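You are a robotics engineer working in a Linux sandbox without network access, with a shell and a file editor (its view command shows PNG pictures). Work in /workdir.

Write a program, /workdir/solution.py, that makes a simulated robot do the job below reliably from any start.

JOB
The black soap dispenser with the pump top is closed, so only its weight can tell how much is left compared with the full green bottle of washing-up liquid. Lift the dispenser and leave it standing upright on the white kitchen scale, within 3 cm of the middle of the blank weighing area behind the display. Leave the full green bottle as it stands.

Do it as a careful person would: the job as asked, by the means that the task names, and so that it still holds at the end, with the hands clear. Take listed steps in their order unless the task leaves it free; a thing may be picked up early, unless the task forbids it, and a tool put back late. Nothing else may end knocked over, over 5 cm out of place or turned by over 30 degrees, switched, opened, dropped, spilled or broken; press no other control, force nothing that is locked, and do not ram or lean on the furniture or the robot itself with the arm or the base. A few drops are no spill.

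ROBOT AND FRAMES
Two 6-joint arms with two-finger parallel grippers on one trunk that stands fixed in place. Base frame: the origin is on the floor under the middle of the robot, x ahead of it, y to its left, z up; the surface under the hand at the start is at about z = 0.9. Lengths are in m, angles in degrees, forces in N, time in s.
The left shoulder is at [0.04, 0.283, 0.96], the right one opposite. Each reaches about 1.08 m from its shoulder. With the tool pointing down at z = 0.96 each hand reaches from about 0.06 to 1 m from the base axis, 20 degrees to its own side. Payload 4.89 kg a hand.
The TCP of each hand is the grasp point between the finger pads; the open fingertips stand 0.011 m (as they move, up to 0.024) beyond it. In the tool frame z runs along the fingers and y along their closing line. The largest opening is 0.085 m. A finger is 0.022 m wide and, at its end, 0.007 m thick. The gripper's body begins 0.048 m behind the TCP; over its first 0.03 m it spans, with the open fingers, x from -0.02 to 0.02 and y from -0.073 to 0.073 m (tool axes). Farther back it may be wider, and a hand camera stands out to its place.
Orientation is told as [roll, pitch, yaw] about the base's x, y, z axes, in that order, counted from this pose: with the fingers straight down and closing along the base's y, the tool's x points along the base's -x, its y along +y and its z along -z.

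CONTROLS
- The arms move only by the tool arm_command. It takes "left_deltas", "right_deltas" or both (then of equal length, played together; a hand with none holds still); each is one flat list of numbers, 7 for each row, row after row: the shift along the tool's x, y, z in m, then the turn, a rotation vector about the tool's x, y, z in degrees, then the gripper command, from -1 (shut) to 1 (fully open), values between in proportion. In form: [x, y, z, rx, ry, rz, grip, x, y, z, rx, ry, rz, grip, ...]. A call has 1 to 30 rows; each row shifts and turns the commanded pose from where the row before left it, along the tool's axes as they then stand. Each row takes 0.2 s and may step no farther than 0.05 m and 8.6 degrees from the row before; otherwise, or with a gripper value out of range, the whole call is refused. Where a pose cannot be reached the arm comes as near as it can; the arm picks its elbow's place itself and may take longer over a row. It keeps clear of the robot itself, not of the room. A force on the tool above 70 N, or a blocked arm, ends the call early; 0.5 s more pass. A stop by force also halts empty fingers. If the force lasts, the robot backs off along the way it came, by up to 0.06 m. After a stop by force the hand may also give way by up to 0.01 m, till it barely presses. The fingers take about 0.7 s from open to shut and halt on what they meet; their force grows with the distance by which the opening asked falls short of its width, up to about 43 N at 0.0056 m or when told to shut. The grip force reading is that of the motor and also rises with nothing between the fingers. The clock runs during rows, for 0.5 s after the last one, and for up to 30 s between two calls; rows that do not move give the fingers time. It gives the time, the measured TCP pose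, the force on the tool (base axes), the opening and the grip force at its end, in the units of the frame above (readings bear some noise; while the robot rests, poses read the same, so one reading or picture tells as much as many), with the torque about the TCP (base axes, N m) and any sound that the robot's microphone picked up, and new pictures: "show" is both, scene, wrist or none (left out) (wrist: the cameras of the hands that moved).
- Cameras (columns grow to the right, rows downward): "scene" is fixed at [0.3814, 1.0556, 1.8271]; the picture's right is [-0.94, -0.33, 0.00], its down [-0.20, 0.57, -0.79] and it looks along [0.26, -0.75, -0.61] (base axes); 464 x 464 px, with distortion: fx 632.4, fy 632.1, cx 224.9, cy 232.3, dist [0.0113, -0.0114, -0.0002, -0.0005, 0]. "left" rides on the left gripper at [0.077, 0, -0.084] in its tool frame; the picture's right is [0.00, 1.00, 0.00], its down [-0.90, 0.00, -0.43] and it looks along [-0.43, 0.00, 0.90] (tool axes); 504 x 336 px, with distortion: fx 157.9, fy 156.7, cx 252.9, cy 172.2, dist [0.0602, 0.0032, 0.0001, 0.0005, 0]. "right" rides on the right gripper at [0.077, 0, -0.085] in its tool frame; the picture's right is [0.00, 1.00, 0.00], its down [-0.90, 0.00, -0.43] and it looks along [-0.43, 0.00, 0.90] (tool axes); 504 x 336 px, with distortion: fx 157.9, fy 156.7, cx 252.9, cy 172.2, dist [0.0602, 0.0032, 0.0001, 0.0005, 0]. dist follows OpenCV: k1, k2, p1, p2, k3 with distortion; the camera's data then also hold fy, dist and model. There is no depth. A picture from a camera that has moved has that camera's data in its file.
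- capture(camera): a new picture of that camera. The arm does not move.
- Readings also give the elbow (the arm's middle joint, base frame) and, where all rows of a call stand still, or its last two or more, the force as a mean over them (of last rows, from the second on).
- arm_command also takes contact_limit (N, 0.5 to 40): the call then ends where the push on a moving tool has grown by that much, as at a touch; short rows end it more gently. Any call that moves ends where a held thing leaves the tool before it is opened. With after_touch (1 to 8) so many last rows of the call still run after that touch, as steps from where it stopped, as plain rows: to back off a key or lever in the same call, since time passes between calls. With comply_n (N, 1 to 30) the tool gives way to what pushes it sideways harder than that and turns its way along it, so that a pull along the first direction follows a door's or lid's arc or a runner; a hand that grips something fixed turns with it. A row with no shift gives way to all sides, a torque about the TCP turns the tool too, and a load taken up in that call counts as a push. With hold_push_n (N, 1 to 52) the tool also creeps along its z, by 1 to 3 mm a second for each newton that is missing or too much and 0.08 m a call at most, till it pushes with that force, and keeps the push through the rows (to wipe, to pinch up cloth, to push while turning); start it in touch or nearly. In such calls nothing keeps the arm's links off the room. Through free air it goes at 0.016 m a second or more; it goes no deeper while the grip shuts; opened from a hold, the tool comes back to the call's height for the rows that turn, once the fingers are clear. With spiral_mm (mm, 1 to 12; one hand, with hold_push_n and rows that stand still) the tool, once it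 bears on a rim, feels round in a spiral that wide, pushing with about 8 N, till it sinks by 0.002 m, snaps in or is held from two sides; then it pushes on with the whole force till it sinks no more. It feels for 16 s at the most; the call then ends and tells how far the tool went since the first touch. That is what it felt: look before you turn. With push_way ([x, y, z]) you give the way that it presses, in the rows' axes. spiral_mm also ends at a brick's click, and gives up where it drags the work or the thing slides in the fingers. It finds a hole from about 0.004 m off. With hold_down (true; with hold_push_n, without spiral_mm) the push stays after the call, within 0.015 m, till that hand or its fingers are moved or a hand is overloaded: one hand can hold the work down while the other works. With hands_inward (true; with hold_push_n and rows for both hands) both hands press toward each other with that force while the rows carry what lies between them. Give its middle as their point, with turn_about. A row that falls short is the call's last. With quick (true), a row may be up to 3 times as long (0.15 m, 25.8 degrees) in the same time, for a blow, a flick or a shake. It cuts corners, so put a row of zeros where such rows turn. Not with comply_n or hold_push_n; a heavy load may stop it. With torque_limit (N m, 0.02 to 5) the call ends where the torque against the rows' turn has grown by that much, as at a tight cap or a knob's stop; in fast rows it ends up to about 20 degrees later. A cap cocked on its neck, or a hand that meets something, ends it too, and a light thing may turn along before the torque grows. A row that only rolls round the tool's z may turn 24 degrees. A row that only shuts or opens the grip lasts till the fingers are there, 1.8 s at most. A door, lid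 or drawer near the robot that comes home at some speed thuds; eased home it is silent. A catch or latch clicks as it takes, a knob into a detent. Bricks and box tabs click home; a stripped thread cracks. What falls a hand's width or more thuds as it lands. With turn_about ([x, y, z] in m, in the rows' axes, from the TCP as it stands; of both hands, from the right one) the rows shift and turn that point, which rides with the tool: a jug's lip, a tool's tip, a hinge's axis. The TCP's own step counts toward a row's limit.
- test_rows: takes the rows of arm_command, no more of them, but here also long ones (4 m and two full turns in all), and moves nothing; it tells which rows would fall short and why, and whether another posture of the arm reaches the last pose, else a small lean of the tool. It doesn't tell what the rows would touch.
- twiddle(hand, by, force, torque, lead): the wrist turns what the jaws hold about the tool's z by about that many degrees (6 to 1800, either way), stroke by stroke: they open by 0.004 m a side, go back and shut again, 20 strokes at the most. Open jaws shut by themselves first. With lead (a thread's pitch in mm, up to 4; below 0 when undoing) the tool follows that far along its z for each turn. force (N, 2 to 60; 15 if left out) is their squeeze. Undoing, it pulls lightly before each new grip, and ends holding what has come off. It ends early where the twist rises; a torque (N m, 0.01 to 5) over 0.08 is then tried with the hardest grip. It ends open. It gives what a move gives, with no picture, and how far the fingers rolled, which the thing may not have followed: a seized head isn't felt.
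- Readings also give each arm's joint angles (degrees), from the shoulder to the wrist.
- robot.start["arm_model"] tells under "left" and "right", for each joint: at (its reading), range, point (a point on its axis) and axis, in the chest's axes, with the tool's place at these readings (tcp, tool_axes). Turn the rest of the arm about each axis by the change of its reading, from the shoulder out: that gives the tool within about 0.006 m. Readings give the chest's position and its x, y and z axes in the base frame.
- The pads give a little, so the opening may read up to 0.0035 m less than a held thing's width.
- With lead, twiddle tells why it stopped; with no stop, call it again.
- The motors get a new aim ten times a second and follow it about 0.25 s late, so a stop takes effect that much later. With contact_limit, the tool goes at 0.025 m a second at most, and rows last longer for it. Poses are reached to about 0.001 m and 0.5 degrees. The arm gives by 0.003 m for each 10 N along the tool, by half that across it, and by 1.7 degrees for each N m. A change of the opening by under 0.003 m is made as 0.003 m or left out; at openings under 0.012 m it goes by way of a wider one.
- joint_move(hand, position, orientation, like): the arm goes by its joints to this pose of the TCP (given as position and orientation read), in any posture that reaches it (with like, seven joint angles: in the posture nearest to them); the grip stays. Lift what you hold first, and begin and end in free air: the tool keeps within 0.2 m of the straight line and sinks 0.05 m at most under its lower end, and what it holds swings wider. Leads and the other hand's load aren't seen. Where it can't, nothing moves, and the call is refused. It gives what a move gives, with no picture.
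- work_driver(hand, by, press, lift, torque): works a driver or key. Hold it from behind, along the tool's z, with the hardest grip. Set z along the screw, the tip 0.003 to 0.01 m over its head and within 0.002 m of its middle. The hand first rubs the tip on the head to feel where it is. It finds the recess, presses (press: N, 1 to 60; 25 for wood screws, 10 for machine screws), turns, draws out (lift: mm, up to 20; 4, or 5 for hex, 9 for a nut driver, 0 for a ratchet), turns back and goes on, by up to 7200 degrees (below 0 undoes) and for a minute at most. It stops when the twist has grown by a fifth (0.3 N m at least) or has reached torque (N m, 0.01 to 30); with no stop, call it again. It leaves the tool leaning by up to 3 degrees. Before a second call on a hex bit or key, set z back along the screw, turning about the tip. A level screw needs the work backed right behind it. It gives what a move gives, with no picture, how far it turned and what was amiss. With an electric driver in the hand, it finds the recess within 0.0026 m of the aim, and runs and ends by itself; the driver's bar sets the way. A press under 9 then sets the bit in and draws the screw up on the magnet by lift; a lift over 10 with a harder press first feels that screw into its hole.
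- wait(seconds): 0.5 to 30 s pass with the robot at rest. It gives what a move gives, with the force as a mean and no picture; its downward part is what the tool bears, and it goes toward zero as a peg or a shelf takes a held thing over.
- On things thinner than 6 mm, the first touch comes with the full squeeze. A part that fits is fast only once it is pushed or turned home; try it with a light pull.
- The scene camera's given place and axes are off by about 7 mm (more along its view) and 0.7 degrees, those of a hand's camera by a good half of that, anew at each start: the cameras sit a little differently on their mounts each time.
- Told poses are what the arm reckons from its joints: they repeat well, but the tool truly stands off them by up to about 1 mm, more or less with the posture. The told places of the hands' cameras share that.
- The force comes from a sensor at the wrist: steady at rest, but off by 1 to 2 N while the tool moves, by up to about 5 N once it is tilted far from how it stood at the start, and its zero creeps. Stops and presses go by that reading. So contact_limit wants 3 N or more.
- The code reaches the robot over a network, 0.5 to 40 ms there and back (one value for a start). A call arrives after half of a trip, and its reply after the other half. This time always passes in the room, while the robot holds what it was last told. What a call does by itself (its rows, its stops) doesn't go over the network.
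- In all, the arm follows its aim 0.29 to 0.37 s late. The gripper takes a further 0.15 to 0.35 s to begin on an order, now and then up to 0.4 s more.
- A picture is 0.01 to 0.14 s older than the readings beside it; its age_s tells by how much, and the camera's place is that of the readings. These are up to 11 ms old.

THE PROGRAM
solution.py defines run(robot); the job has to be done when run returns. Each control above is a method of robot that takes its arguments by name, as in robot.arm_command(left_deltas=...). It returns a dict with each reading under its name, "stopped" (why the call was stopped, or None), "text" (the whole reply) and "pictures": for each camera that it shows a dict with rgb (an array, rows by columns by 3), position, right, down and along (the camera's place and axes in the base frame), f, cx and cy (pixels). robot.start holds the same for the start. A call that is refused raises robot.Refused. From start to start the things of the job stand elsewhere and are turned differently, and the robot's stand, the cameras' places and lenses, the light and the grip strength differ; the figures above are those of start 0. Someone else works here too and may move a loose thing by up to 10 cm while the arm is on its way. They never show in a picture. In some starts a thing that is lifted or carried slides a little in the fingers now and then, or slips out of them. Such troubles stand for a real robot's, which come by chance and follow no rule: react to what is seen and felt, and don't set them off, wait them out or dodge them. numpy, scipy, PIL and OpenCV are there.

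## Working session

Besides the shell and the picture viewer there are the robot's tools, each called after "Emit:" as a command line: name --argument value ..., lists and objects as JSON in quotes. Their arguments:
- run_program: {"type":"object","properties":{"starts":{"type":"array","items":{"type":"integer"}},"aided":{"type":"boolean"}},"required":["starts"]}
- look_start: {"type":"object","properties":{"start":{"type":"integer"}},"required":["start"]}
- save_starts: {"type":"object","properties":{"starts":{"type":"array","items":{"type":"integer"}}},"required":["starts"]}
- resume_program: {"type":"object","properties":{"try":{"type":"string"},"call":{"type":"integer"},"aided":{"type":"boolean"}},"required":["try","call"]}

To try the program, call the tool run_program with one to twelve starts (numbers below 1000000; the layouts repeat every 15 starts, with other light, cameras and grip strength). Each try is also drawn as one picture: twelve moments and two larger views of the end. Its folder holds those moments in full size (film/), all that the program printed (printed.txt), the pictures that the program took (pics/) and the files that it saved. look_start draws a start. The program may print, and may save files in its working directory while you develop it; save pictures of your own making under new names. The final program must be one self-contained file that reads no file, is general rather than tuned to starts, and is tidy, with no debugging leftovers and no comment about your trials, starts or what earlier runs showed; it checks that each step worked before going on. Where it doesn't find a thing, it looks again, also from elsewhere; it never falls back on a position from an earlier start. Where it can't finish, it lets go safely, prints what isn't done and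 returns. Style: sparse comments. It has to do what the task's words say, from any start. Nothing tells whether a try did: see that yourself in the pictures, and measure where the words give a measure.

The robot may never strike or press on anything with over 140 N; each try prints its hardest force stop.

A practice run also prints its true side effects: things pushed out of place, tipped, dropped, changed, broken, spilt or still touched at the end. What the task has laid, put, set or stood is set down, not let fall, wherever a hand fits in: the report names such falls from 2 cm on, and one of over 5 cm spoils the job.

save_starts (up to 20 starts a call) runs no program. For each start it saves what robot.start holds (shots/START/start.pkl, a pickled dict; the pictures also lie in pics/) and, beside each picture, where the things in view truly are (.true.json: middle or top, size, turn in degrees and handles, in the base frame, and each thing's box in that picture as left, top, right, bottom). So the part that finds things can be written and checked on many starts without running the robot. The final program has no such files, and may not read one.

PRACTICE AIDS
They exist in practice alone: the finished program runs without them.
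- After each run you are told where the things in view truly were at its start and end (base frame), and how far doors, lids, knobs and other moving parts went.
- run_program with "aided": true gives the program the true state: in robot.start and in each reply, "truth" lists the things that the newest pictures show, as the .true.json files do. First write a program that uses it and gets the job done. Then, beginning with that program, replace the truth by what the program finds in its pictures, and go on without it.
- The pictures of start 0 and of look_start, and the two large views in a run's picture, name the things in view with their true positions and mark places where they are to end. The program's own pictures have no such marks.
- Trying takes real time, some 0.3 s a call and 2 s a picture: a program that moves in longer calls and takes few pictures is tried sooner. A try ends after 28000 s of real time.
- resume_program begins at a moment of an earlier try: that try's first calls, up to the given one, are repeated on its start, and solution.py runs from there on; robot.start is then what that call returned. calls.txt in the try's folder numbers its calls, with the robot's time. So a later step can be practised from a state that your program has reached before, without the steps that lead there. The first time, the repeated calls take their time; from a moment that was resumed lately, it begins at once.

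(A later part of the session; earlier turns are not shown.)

Emit:
run_program --starts '[2,3,10,14]' --aided true

```text
start 2: the program ran to its end; ended at 116 s after 85 calls; force stops 0; side effects: soap dispenser broken; soap dispenser was dropped, not set down; picture: runs/011_start2/film.png
truly, at the start (base frame, m): soap dispenser middle [0.683, -0.044, 0.961], turned -96.0 degrees; kitchen scale pan top [0.588, 0.217, 0.918], turned -90.0 degrees; washing-up liquid middle [0.559, 0.53, 1.012], turned 90.0 degrees; soap pump middle [0.672, -0.043, 1.054], slid to -0.0 (shut 0.0, open 0.018); kitchen scale tare button middle [0.484, 0.162, 0.919], slid to -0.0 (shut 0.0, open 0.002); kitchen scale middle [0.57, 0.217, 0.909], turned -90.0 degrees
truly, at the end (base frame, m): soap dispenser middle [7.979, 0.806, -59.943], turned 114.0 degrees; kitchen scale pan top [0.588, 0.217, 0.918], turned -90.0 degrees; washing-up liquid middle [0.559, 0.53, 1.012], turned 90.0 degrees; kitchen scale tare button middle [0.484, 0.162, 0.919], slid to -0.0 (shut 0.0, open 0.002); kitchen scale middle [0.57, 0.217, 0.909], turned -90.0 degrees; oil cruet middle [0.865, -0.157, 0.977], turned -90.0 degrees; water filter lever middle [0.851, -0.34, 1.183], turned to 0.0 degrees (shut 0.0, open 80.0)
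truly, parts that move: soap pump slides from 0 (shut) to 18 (open) mm: -0 at the start, -0 to -0 on the way, -0 at the end; kitchen scale tare button slides from 0 (shut) to 2 (open) mm: -0 at the start, -0 to -0 on the way, -0 at the end; water filter lever turns from 0 (shut) to 80 (open) degrees: 0 at the start, 0 to 0 on the way, 0 at the end; tap lever turns from 0 (shut) to 28 (open) degrees: -0 at the start, -0 to -0 on the way, -0 at the end; tap temperature collar turns from 0 (shut) to 60 (open) degrees: 0 at the start, 0 to 0 on the way, 0 at the end
Looking again: joint_move was refused: it found no way there; nothing moved.
Looking again: the right hand did not arrive: out of reach.
Looking again: the right hand did not arrive: out of reach.
Looking again: the right hand did not arrive: out of reach.
Looking again: the right hand did not arrive: out of reach.
Looking again: the right hand did not arrive: out of reach.
Looking again: the right hand did not arrive: out of reach.
Looking again: the right hand did not arrive: out of reach.
Looking again: the right hand did not arrive: out of reach.
Looking again: the right hand did not arrive: out of reach.
Looking again: the right hand did not arrive: out of reach.
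Looking again: the right hand did not arrive: out of reach.
Not done: the dispenser is not known to stand on the scale; no attempt left it there.

start 3: the program ran to its end; ended at 81 s after 83 calls; force stops 0; side effects: none; picture: runs/011_start3/film.png
truly, at the start (base frame, m): soap dispenser middle [0.822, -0.108, 0.961], turned -68.0 degrees; kitchen scale pan top [0.608, 0.12, 0.918], turned -90.0 degrees; washing-up liquid middle [0.612, 0.387, 1.012], turned -82.0 degrees; kitchen scale middle [0.59, 0.12, 0.909], turned -90.0 degrees; kitchen scale tare button middle [0.504, 0.065, 0.919], slid to -0.0 (shut 0.0, open 0.002); soap pump middle [0.812, -0.112, 1.054], slid to -0.0 (shut 0.0, open 0.018)
truly, at the end (base frame, m): soap dispenser middle [0.61, 0.124, 0.979], turned -54.0 degrees; kitchen scale pan top [0.608, 0.12, 0.918], turned -90.0 degrees; washing-up liquid middle [0.612, 0.387, 1.012], turned -82.0 degrees; soap pump middle [0.601, 0.117, 1.072], slid to -0.0 (shut 0.0, open 0.018); kitchen scale tare button middle [0.504, 0.065, 0.919], slid to -0.0 (shut 0.0, open 0.002); kitchen scale middle [0.59, 0.12, 0.909], turned -90.0 degrees
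truly, parts that move: kitchen scale tare button slides from 0 (shut) to 2 (open) mm: -0 at the start, -0 to -0 on the way, -0 at the end; soap pump slides from 0 (shut) to 18 (open) mm: -0 at the start, -0 to -0 on the way, -0 at the end; water filter lever turns from 0 (shut) to 80 (open) degrees: 0 at the start, 0 to 0 on the way, 0 at the end; wide top drawer slides from 0 (shut) to 400 (open) mm: 0 at the start, 0 to 0 on the way, 0 at the end
The dispenser stands on the middle of the scale's weighing area.

start 10: the program ran to its end; ended at 175 s after 126 calls; force stops 0; side effects: soap dispenser tipped; soap dispenser on the floor; soap dispenser was dropped, not set down; something was spilt; picture: runs/011_start10/film.png
truly, at the start (base frame, m): soap dispenser middle [0.818, -0.071, 0.961], turned 101.0 degrees; kitchen scale pan top [0.654, 0.17, 0.918], turned -90.0 degrees; washing-up liquid middle [0.592, 0.532, 1.012], turned 147.0 degrees; kitchen scale tare button middle [0.55, 0.115, 0.919], slid to -0.0 (shut 0.0, open 0.002); kitchen scale middle [0.636, 0.17, 0.909], turned -90.0 degrees; soap pump middle [0.829, -0.069, 1.054], slid to -0.0 (shut 0.0, open 0.018)
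truly, at the end (base frame, m): soap dispenser middle [0.457, -0.281, 0.036], turned -178.0 degrees; kitchen scale pan top [0.654, 0.17, 0.918], turned -90.0 degrees; washing-up liquid middle [0.592, 0.532, 1.012], turned 147.0 degrees; kitchen scale tare button middle [0.55, 0.115, 0.919], slid to -0.0 (shut 0.0, open 0.002); kitchen scale middle [0.636, 0.17, 0.909], turned -90.0 degrees
truly, parts that move: kitchen scale tare button slides from 0 (shut) to 2 (open) mm: -0 at the start, -0 to -0 on the way, -0 at the end; soap pump slides from 0 (shut) to 18 (open) mm: -0 at the start, -0 to -0 on the way, -0 at the end; water filter lever turns from 0 (shut) to 80 (open) degrees: 0 at the start, 0 to 0 on the way, 0 at the end; wide top drawer slides from 0 (shut) to 400 (open) mm: 0 at the start, 0 to 0 on the way, 0 at the end
Looking again: the right hand did not arrive: stopped in row 11 (right hand): the held thing left the tool; the commanded pose is now the measured one.
Looking again: joint_move was refused: it found no way there; nothing moved.
Looking again: the right hand did not arrive: out of reach.
Looking again: the right hand did not arrive: out of reach.
Looking again: the right hand did not arrive: out of reach.
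Looking again: the right hand did not arrive: out of reach.
Looking again: the right hand did not arrive: out of reach.
Looking again: the right hand did not arrive: out of reach.
Looking again: the right hand did not arrive: out of reach.
Looking again: the right hand did not arrive: out of reach.
Looking again: the right hand did not arrive: out of reach.
Looking again: the right hand did not arrive: out of reach.
Looking again: the right hand did not arrive: out of reach.
Not done: the dispenser is not known to stand on the scale; no attempt left it there.

start 14: the program ran to its end; ended at 226 s after 141 calls; force stops 0; side effects: soap dispenser tipped; picture: runs/011_start14/film.png
truly, at the start (base frame, m): soap dispenser middle [0.748, -0.129, 0.961], turned -169.0 degrees; kitchen scale pan top [0.638, 0.087, 0.918], turned -90.0 degrees; washing-up liquid middle [0.646, 0.453, 1.012], turned 97.0 degrees; kitchen scale middle [0.62, 0.087, 0.909], turned -90.0 degrees; kitchen scale tare button middle [0.534, 0.032, 0.919], slid to -0.0 (shut 0.0, open 0.002); soap pump middle [0.746, -0.118, 1.054], slid to -0.0 (shut 0.0, open 0.018)
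truly, at the end (base frame, m): soap dispenser middle [0.787, -0.193, 0.936], turned -155.0 degrees; kitchen scale pan top [0.638, 0.087, 0.918], turned -90.0 degrees; washing-up liquid middle [0.646, 0.453, 1.012], turned 97.0 degrees; kitchen scale tare button middle [0.534, 0.032, 0.919], slid to -0.0 (shut 0.0, open 0.002); kitchen scale middle [0.62, 0.087, 0.909], turned -90.0 degrees; soap pump middle [0.829, -0.273, 0.958], slid to -0.0 (shut 0.0, open 0.018)
truly, parts that move: kitchen scale tare button slides from 0 (shut) to 2 (open) mm: -0 at the start, -0 to -0 on the way, -0 at the end; soap pump slides from 0 (shut) to 18 (open) mm: -0 at the start, -0 to 0.7 on the way, -0 at the end; water filter lever turns from 0 (shut) to 80 (open) degrees: 0 at the start, 0 to 0 on the way, 0 at the end; tap temperature collar turns from 0 (shut) to 60 (open) degrees: 0 at the start, 0 to 0 on the way, 0 at the end; tap lever turns from 0 (shut) to 28 (open) degrees: -0 at the start, -0 to -0 on the way, -0 at the end
Looking again: the lying dispenser is not where it was.
Looking again: the lying dispenser is not where it was.
Looking again: the lying dispenser is not where it was.
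Looking again: the lying dispenser is not where it was.
Looking again: the lying dispenser is not where it was.
Looking again: the lying dispenser is not where it was.
Not done: the dispenser is not known to stand on the scale; it lies on its side and could not be taken up.
```

```bash
cd /workdir; ls; ls dev; wc -l dev/main.py dev/main_v1.py; ls runs | tail -20
```

```text
dev
pics
runs
shots
solution.py
start0
a.txt
aided1.py
aided2.py
b.txt
base.py
data.py
kin.py
knock.py
main.py
main_v0.py
main_v1.py
mounts.pkl
ov0.png
ov1.png
overview.py
pads.py
rect.py
rows.pkl
sheet.py
summ.py
summ2.py
t1.py
t10.py
t11.py
t12.py
t2.py
t3.py
t4.py
t5.py
t6.py
t7.py
t8.py
t9.py
v.png
v1.png
vis.py
wrap.py
zoom.png
zoom.py
  947 dev/main.py
  809 dev/main_v1.py
 1756 total
008_start3
009_start100
009_start101
009_start102
009_start103
009_start104
009_start105
009_start106
009_start107
009_start108
009_start109
009_start110
009_start111
010_start200
010_start201
010_start202
011_start10
011_start14
011_start2
011_start3
```

```bash
cd /workdir; sed -n 1,480p dev/main.py
```

```text
"""Stands the black soap dispenser on the weighing area of the kitchen scale.

The right hand takes the dispenser from the side, below its shoulder, with its camera on top.
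The left hand only holds its camera over the scale. Angles are in degrees.
"""
import itertools

import cv2
import numpy as np
from scipy.spatial.transform import Rotation

UP = np.array([0.0, 0.0, 1.0])
FINGERS_DOWN = np.diag([-1.0, 1.0, -1.0])
RIGHT_BASE = np.array([0.06, -0.42])
LEVEL_POSTURE = [35, 0, 0, 105, -10, -120, 15]
STEEP_POSTURE = [20, 0, 0, 85, 85, 90, 20]
FULL_OPENING = 0.085
CAMERAS = ("right", "left", "scene")

COUNTER = 0.9
SCALE_TOP = COUNTER + 0.018
SCALE_HALF = np.array([0.11, 0.085])
PAN_OFFSET = 0.018
SPLASHBACK_TOP = COUNTER + 0.053
SPLASHBACK_DEPTH = 0.03

GRIP_HEIGHT = 0.068
COLLAR_HEIGHT = 0.121
LYING_HEIGHT = 0.037
LYING_TILT = 83.0
CLEARANCE = 0.018
TOLERANCE = 0.018
ATTEMPTS = 12

# Scores of the dispenser's fit: enough to find it, and enough to keep track of it.
SURE = 0.56
STILL_THERE = 0.42

FLIGHT_HEIGHT = 1.12
STATION = np.array([0.48, -0.12, FLIGHT_HEIGHT])
OPEN_PLACE = (0.7, -0.12)
LEFT_POSTS = [((0.45, 0.34, 1.28), -25), ((0.42, 0.24, 1.34), -40), ((0.45, 0.44, 1.34), 0)]
SEARCH_POSTS = [((0.48, -0.12), 0), ((0.64, -0.04), -10), ((0.62, -0.18), 15), ((0.46, 0.0), -25)]
SCAN_POSTS = [(0.88, -0.12), (0.7, -0.12), (0.86, 0.08), (0.66, 0.1)]


class Trouble(Exception):
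    """A step did not work; the job may be taken up again from a new look."""


class Lost(Exception):
    """The job cannot be finished."""


def unit(v):
    return v / np.maximum(np.linalg.norm(v, axis=-1, keepdims=True), 1e-9)


def grid(*axes):
    return np.stack(np.meshgrid(*axes, indexing="ij"), -1).reshape(-1, len(axes))


def span(half, step):
    return np.arange(-round(half / step), round(half / step) + 1) * step


def flat(heading):
    angle = np.radians(heading)
    return np.stack([np.cos(angle), np.sin(angle), np.zeros_like(angle)], -1)


def bearing(v):
    return np.degrees(np.arctan2(v[1], v[0]))


def apart(a, b):
    return np.linalg.norm(np.asarray(a)[..., :2] - np.asarray(b)[..., :2], axis=-1)


def turned(axis, angle):
    return cv2.Rodrigues(np.radians(angle) * np.asarray(axis, float))[0]


def side_grip(way, pitch, axis=UP):
    """Tool axes for coming along `way` at a thing's `axis`, pitched toward its foot."""
    across = np.cross(way, axis)
    return turned(-across, pitch) @ np.c_[axis, across, way]


def leaning(angle):
    """Tool axes with the fingers down, leaning away from the robot by that angle."""
    return turned((0, 1, 0), -angle) @ FINGERS_DOWN


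def hand_balls(pose, opening=FULL_OPENING):
    """Rows of x, y, z and radius that cover the hand."""
    shut = (FULL_OPENING - opening) / 2
    finger = [(0.046 - shut, 0.005 + 0.6 * shut, 0.007), (0.05 - shut, -0.02, 0.012),
              (0.052 - shut / 2, -0.05, 0.02)]
    balls = np.array([(0, side * y, z, r) for side in (-1, 1) for y, z, r in finger]
                     + [(0, 0, z, 0.04) for z in (-0.1, -0.15, -0.2, -0.25)]
                     + [(-0.04, 0, -0.1, 0.022), (0.08, 0, -0.1, 0.022)])
    return np.c_[pose[0] + balls[:, :3] @ pose[1].T, balls[:, 3]]


def in_batches(score, rows):
    return np.concatenate([score(rows[i:i + 3000]) for i in range(0, len(rows), 3000)])


def best_of(score, rows):
    values = in_batches(score, rows)
    return rows[np.argmax(values)], float(values.max())


def climb(score, start, steps, rounds=4):
    """Pattern search; `score` takes rows of parameters, and a step of 0 fixes one."""
    pattern = grid(*[(0, -step, step) if step else (0,) for step in steps])
    best = np.array(start, float)
    for level in range(rounds):
        for _ in range(5):
            last = best
            best, value = best_of(score, last + pattern / 2 ** level)
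            if np.array_equal(best, last):
                break
    return best, value


class View:
    """A picture with its camera, its edge fields and the part that the own hand leaves free."""

    def __init__(self, picture, tool=None, opening=None, mount=np.zeros(3)):
        self.eye = np.array(picture["position"], float)
        self.axes = np.array([picture[key] for key in ("right", "down", "along")], float)
        self.focal = np.array([picture["f"], picture.get("fy", picture["f"])])
        self.centre = np.array([picture["cx"], picture["cy"]])
        self.dist = np.array(picture.get("dist", np.zeros(5)), float)
        self.free = np.ones(picture["rgb"].shape[:2], np.float32)
        self.tool = tool
        if tool is not None:
            self.eye = self.eye + tool[1] @ mount
            self._mask_hand(opening)

        log = cv2.GaussianBlur(np.log(picture["rgb"].astype(np.float32) + 12), (0, 0), 0.8)
        self.grey = log.mean(2) - np.percentile(log.mean(2), 97)
        self.green = (log[..., 1] - log[..., ::2].max(2) > 0.2).astype(np.float32)
        gx, gy = (cv2.Sobel(log, -1, *order, scale=1 / 8) for order in ((1, 0), (0, 1)))
        power = (gx * gx + gy * gy).mean(2)
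        tensor = np.dstack([(gx * gx - gy * gy).mean(2), (2 * gx * gy).mean(2)])
        dark = (self.grey < -0.7) & (self.free > 0)
        grain = float(np.median(power[dark] if dark.any() else power)) + 1e-7
        level = power + 2 * grain
        self.rough = power / level
        self.edges = tensor / level[..., None]
        self.crests = self.edges * (level[..., None] / (30 * grain)) ** 0.25

    def _mask_hand(self, opening):
        half, tip = opening / 2, 0.011 + 0.013 * np.sqrt(max(0, 1 - opening / FULL_OPENING))
        pad = grid((-0.011, 0.011), (half, half + 0.012), (tip - 0.04, tip))
        link = np.r_[grid((-0.014, 0.014), (half + 0.002, half + 0.026), (tip - 0.036,)),
                     grid((-0.02, 0.02), (0.012, 0.073), (-0.065,))]
        palm = np.r_[grid((-0.02, 0.02), (0, 0.073), (-0.075,)),
                     grid((-0.015, 0.015), (0, 0.02), (-0.05,))]
        for part, side in itertools.product((pad, link, palm), (-1, 1)):
            pixels = self.project(self.tool[0] + (part * [1, side, 1]) @ self.tool[1].T)
            cv2.fillConvexPoly(self.free, cv2.convexHull(pixels.round().astype(np.int32)), 0)
        self.free = cv2.erode(self.free, np.ones((5, 5)))

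    def _bend(self, xy):
        r2 = np.minimum((xy * xy).sum(-1, keepdims=True), 5)
        return 1 + r2 * (self.dist[0] + r2 * self.dist[1])

    def project(self, points):
        local = (points - self.eye) @ self.axes.T
        xy = local[..., :2] / np.maximum(local[..., 2:], 1e-3)
        return xy * self._bend(xy) * self.focal + self.centre

    def places(self, z, stride):
        """Points at height z within reach, evenly spread over the picture."""
        rows, columns = self.free.shape
        pixels = grid(np.arange(0, columns, stride), np.arange(0, rows, stride))
        xy = bent = (pixels - self.centre) / self.focal
        for _ in range(8):
            xy = bent / self._bend(xy)
        rays = xy @ self.axes[:2] + self.axes[2]
        points = self.eye + rays * (z - self.eye[2]) / np.minimum(rays[:, 2:], -1e-3)
        return points[np.all((points[:, :2] > (0.4, -0.38)) & (points[:, :2] < (1.15, 0.5)), axis=1)]

    @staticmethod
    def read(field, pixels):
        return cv2.remap(field, pixels.astype(np.float32), None, cv2.INTER_LINEAR)

    def at(self, field, points):
        return self.read(field, self.project(points))


class Shape:
    """A turned thing, given as convex stacks of (radius, height) rings."""

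    def __init__(self, *stacks, spacing=0.009):
        sides, rims = [], []
        for stack in stacks:
            rings = np.array([(0, stack[0][1]), *stack, (0, stack[-1][1])], float)
            normals = unit(np.diff(rings, axis=0)[:, ::-1] * [1, -1])
            for low, high, normal in zip(rings[1:-2], rings[2:-1], normals[1:]):
                length = np.linalg.norm(high - low)
                count = max(1, round(length / spacing))
                sides += [[*(low + (i + 0.5) / count * (high - low)), *normal, side, length / count]
                          for i in range(count) for side in (-1, 1)]
            for ring, below, above in zip(rings[1:-1], normals, normals[1:]):
                arc = np.pi / (6 if ring[0] > 0.02 else 3)
                rims += [[*ring, *below, *above, angle, 0.6 * arc * ring[0]]
                         for angle in np.arange(0, 2 * np.pi - arc / 2, arc)]
        self.sides, self.rims = np.array(sides).T, np.array(rims).T

    def outline(self, eye, foot, axis):
        """Points, directions and weights of the outline as seen from `eye`."""
        height = ((eye - foot) * axis).sum(-1, keepdims=True)
        toward = eye - foot - height * axis
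        reach = np.linalg.norm(toward, axis=-1, keepdims=True) + 1e-9
        frame = np.stack(np.broadcast_arrays(toward / reach, np.cross(axis, toward / reach), axis), 1)

        r, h, normal_r, normal_h, side, length = self.sides
        cos = np.clip((r - normal_h / normal_r * (height - h)) / reach, -1, 1)
        sin = side * np.sqrt(1 - cos * cos)
        lines = np.stack(np.broadcast_arrays(r * cos, r * sin, h, -normal_h * cos, -normal_h * sin,
                                             normal_r, length * (sin != 0)), -1)

        r, h, below_r, below_h, above_r, above_h, angle, length = self.rims
        cos, sin = np.cos(angle), np.sin(angle)
        out, up = reach * cos - r, height - h
        shows = (below_r * out + below_h * up) * (above_r * out + above_h * up) < 0
        arcs = np.stack(np.broadcast_arrays(r * cos, r * sin, h, -sin, cos, 0, length * shows), -1)

        both = np.concatenate([lines, arcs[:, shows.any(0)]], 1)
        return foot[:, None] + both[..., :3] @ frame, both[..., 3:6] @ frame, both[..., 6]

    def match(self, view, foot, axis=UP, sharp=False):
        """How well the picture's edges run along the outline, from about 0 to 1."""
        points, ways, weights = self.outline(view.eye, foot, axis)
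        weights = weights * np.linalg.norm(np.cross(ways, unit(points - view.eye)), axis=-1)
        pixels = view.project(points)
        u, v = np.moveaxis(unit(view.project(points + 1e-4 * ways) - pixels), -1, 0)
        field = view.read(view.crests if sharp else view.edges, pixels)
        along = field[..., 0] * (v * v - u * u) - field[..., 1] * 2 * u * v
        seen = weights * view.read(view.free, pixels)
        return (along * seen).sum(1) / np.maximum(seen.sum(1), 0.8 * weights.sum(1))


DISPENSER = Shape([(0.0265, 0), (0.035, 0.061), (0.037, 0.086), (0.035, 0.096), (0.014, 0.109)],
                  [(0.0132, 0.106), (0.0132, 0.121)],
                  [(0.0032, 0.121), (0.0032, 0.15)],
                  [(0.0087, 0.15), (0.0087, 0.1645)])
CRUET = Shape([(0.034, 0), (0.046, 0.035), (0.044, 0.055), (0.04, 0.075), (0.0145, 0.102)],
              [(0.014, 0.102), (0.0105, 0.156)], spacing=0.012)
BODY_MARKS = grid((-0.018, 0, 0.018), (0.01, 0.026, 0.042, 0.058))
PUMP_MARKS = np.r_[grid((-0.008, 0, 0.008), (0.116, 0.122)), [(0, 0.135)],
                   grid((-0.005, 0.005), (0.155, 0.162))]


def marks_on(view, foot, axis, marks):
    """Pixels of (across, along) marks on the plane through a thing's axis that faces the camera."""
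    across = unit(np.cross(axis, view.eye - foot))[:, None]
    axis = np.broadcast_to(axis, foot.shape)[:, None]
    return view.project(foot[:, None] + marks[:, :1] * across + marks[:, 1:] * axis)


# A spot tells where the dispenser is: x, y, z of its grip point, heading and tilt of its axis.
def foot_and_axis(spots):
    tilt = np.radians(spots[..., 4:])
    axis = flat(spots[..., 3]) * np.sin(tilt) + UP * np.cos(tilt)
    return spots[..., :3] - GRIP_HEIGHT * axis, axis


def is_lying(spot):
    return spot[4] > 45


def shade_score(view, spots):
    """Credit for a dark, smooth body under a bright, glittering pump."""
    foot, axis = foot_and_axis(spots)
    body, pump = (marks_on(view, foot, axis, marks) for marks in (BODY_MARKS, PUMP_MARKS))
    dark, bright = (view.read(view.grey, part).mean(1) for part in (body, pump))
    smooth, rough = (view.read(view.rough, part).mean(1) for part in (body, pump))
    shown = view.read(view.free, pump).mean(1)
    return (shown * (0.2 * np.clip(bright - dark, -0.5, 0.7) + 0.22 * (rough - smooth))
            - 0.4 * np.maximum(0, dark + 1.25))


def dispenser_score(view, spots):
    return DISPENSER.match(view, *foot_and_axis(spots)) + shade_score(view, spots)


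def sharpen(view, spot):
    """The exact spot near a rough one, and its score."""
    steps = (0.003, 0.003, 0, 4 if is_lying(spot) else 0, 0)
    spot, _ = climb(lambda rows: dispenser_score(view, rows), spot, steps, 2)
    spot, _ = climb(lambda rows: DISPENSER.match(view, *foot_and_axis(rows), sharp=True),
                    spot, np.array(steps) / 3, 3)
    return spot, float(dispenser_score(view, spot[None])[0])


def peaks(rows, values, count, gap=0.03):
    found, values = [], values.copy()
    while len(found) < count and np.isfinite(values).any():
        found.append(rows[np.argmax(values)])
        values[apart(rows, found[-1]) < gap] = -np.inf
    return found


# A hold tells how it sits in the hand: its grip point's shifts along its axis, sideways and
# forward, the hand's pitch against it, and its sideways lean.
def held_spots(tool, holds):
    pitch, lean = np.radians(holds[..., 3]), np.radians(holds[..., 4])
    axis = unit(np.stack([np.cos(pitch), np.tan(lean), -np.sin(pitch)], -1))
    forward = np.stack([np.sin(pitch), np.zeros_like(pitch), np.cos(pitch)], -1)
    point = holds[..., :1] * axis + holds[..., 1:2] * [0, 1, 0] + holds[..., 2:3] * forward
    x, y, z = np.moveaxis(axis @ tool[1].T, -1, 0)
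    angles = np.stack([np.arctan2(y, x), np.arctan2(np.hypot(x, y), z)], -1)
    return np.concatenate([tool[0] + point @ tool[1].T, np.degrees(angles)], -1)


def find_hold(view, expected):
    def score(holds):
        return (dispenser_score(view, held_spots(view.tool, holds))
                - 0.002 * np.abs(holds[:, 3] - expected[3]))

    holds = grid(np.arange(-0.05, 0.012, 0.002), (0,), (0, 0.004, 0.008),
                 span(12, 4.0) + expected[3], span(6, 1.5))
    starts = [expected, *holds[np.argsort(-in_batches(score, holds))[:3]]]
    return max((climb(score, start, (0.001, 0.001, 0.0015, 1.5, 1), 2) for start in starts),
               key=lambda found: found[1])


def mount_error(view):
    """The camera's shift on its mount, from the light top faces of the open finger pads."""
    corners = np.array([[0.0438, -0.0265], [0.0438, 0.011], [0.0495, 0.011], [0.0495, -0.0265]])
    points, inward = [], []
    for start, end in zip(corners, np.roll(corners, -1, 0)):
        way = unit(end - start)
        for share in np.linspace(0.2, 0.8, 8 if way[1] else 4):
            points.append([0.011, *(start + share * (end - start))])
            inward.append([0, way[1], -way[0]])
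    points, inward = (np.r_[part, np.multiply(part, [1, -1, 1])] for part in (points, inward))

    def contrast(shifts, gap):
        inner, outer = (view.at(view.grey, view.tool[0] + (points + side * gap * inward - shifts[:, None])
                                @ view.tool[1].T) for side in (1, -1))
        return np.tanh((inner - outer) / 0.5).mean(1)

    shifts = grid(span(0.012, 0.001), span(0.012, 0.001), span(0.021, 0.0015))
    rough, _ = best_of(lambda rows: contrast(rows, 0.0015), shifts)
    return climb(lambda rows: contrast(rows, 0.001), rough, [0.0005] * 3, 3)


# A scale pose is x, y of its middle and the heading from its display to its back.
def on_scale(poses, local):
    way = flat(poses[:, 2])[:, None]
    middle = np.c_[poses[:, :2], np.full(len(poses), SCALE_TOP)][:, None]
    return middle + local[:, :1] * way + local[:, 1:] * np.cross(UP, way)


def scale_score(view, poses, gap):
    shares = np.linspace(-0.8, 0.8, 7)
    rim = np.r_[grid((-1, 1), shares), grid(shares, (-1, 1))]
    inner, outer = (view.project(on_scale(poses, rim * SCALE_HALF + side * gap * np.trunc(rim)))
                    for side in (-1, 1))
    inside = view.read(view.grey, inner)
    step = np.tanh(np.maximum(0, inside - view.read(view.grey, outer)) / 0.7)
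    return (step * np.clip(2 + 2 * inside, 0, 1) * view.read(view.free, outer)).mean(1)


def fit_scale(view):
    """The scale's white rectangle, either end first, and its score."""
    middles = grid(np.arange(0.4, 1.05, 0.012), span(0.6, 0.012), (SCALE_TOP,))
    light = view.at(view.grey * view.free + view.free, middles[:, None])[:, 0]
    middles = middles[light >= min(0.2, light.max())]
    poses = np.vstack([np.c_[middles[:, :2], np.full(len(middles), heading)]
                       for heading in range(0, 180, 10)])
    pose, _ = best_of(lambda rows: scale_score(view, rows, 0.014), poses)
    return climb(lambda rows: scale_score(view, rows, 0.006), pose, (0.004, 0.004, 3))


def find_scale(view):
    """The scale's pose, its display at the mottled end; or None."""
    pose, value = fit_scale(view)
    display = grid(np.linspace(-0.098, -0.07, 8), np.linspace(-0.062, 0.03, 26))
    ends = (view.at(view.grey, on_scale(pose[None], end * display)) for end in (1, -1))
    front, back = (np.percentile(end, 85) - np.percentile(end, 25) for end in ends)
    if value < 0.75 or abs(front - back) < 0.04:
        return None
    return pose + [0, 0, 180 * (back > front)]


def scale_change(view, pose, margin):
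    """What to add to the scale's pose, if another one fits this view better by the margin."""
    found, value = fit_scale(view)
    if value < max(0.7, scale_score(view, pose[None], 0.006)[0] + margin):
        return np.zeros(3)
    return np.r_[(found - pose)[:2], (found[2] - pose[2] + 90) % 180 - 90]


def find_wall(view):
    """The splashback's face as (distance, heading), from where the light tiles begin; or None."""
    def score(lines):
        way = flat(lines[:, 1])[:, None]
        edge = (way * (lines[:, :1, None] + SPLASHBACK_DEPTH) + UP * SPLASHBACK_TOP
                + np.cross(UP, way) * span(0.35, 0.01)[:, None])
        above, below = (view.at(view.grey, edge + side * 0.008 * UP) for side in (1, -1))
        return (np.tanh(above - below) * view.at(view.free, edge)).mean(1)

    line, value = best_of(score, grid(np.arange(0.7, 1.3, 0.003), span(20, 1.0)))
    return line if value > 0.3 else None


def find_bottle(views):
    marks = grid((-0.012, 0.012), np.linspace(0.01, 0.18, 10))
    feet = grid(np.arange(0.4, 1.1, 0.008), span(0.7, 0.008), (COUNTER,))
    foot, value = best_of(lambda rows: sum(view.read(view.green, marks_on(view, rows, UP, marks)).mean(1)
                                           for view in views), feet)
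    return foot if value > 0.5 else None


def find_cruet(view, spot, known):
    """The steel cruet, if it shows near the dispenser; else where it is known to be."""
    marks = grid((-0.015, 0, 0.015), (0.07, 0.085))

    def score(feet):
        shine = view.read(view.grey, marks_on(view, feet, UP, marks)).mean(1)
        return CRUET.match(view, feet) + 0.4 * np.minimum(0, shine + 0.6)

    feet = view.places(COUNTER + 0.07, 2) - 0.07 * UP
    feet = feet[(apart(feet, spot) > 0.06) & (apart(feet, spot) < 0.3)]
    if not len(feet):
        return known
    foot, value = climb(score, best_of(score, feet)[0], (0.003, 0.003, 0), 2)
    return foot if value > 0.3 else known


class Counter:
    """What is known of the things on the worktop."""

    def __init__(self):
        self.scale = self.wall = self.bottle = self.cruet = None

    def pan(self):
        return on_scale(self.scale[None], np.array([[PAN_OFFSET, 0]]))[0, 0]

    def off_scale(self, points):
        """Distance from the scale's rim as seen from above, below 0 inside it."""
        way = flat(self.scale[2])
        local = (points[..., :2] - self.scale[:2]) @ np.c_[way, np.cross(UP, way)][:2]
        return (np.abs(local) - SCALE_HALF).max(-1)

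    def off_wall(self, points):
        if self.wall is None:
            return np.ones(points.shape[:-1])
        return self.wall[0] - points[..., :3] @ flat(self.wall[1])

    def ground(self, points):
        return np.where(self.off_scale(points) < 0, SCALE_TOP, COUNTER)

    def flat_place(self, foot):
        """The nearest place where the dispenser does not stand on the scale's rim."""
        places = foot + grid(span(0.06, 0.005), span(0.06, 0.005), (0,))
        places = places[np.abs(self.off_scale(places)) > 0.035]
        place = places[np.argmin(apart(places, foot))]
        return np.r_[place[:2], self.ground(place)]

    def crowding(self, stages):
        """How near the balls of a motion's stages come to other things: 0 with room, 1 in touch."""
        centres, radii = np.array(stages)[..., :3], np.array(stages)[..., 3]
        z, always = centres[..., 2], -np.ones_like(radii)
        sides = [(always, z - COUNTER + 0.005),
                 (self.off_scale(centres), z - SCALE_TOP),
                 (self.off_wall(centres), z - SPLASHBACK_TOP),
                 (self.off_wall(centres) + SPLASHBACK_DEPTH, always)]
        for foot, radius, height in ((self.bottle, 0.05, 0.225), (self.cruet, 0.046, 0.09),
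                                     (self.cruet, 0.016, 0.156)):
            if foot is not None:
                sides.append((apart(centres, foot) - radius, z - COUNTER - height))
```

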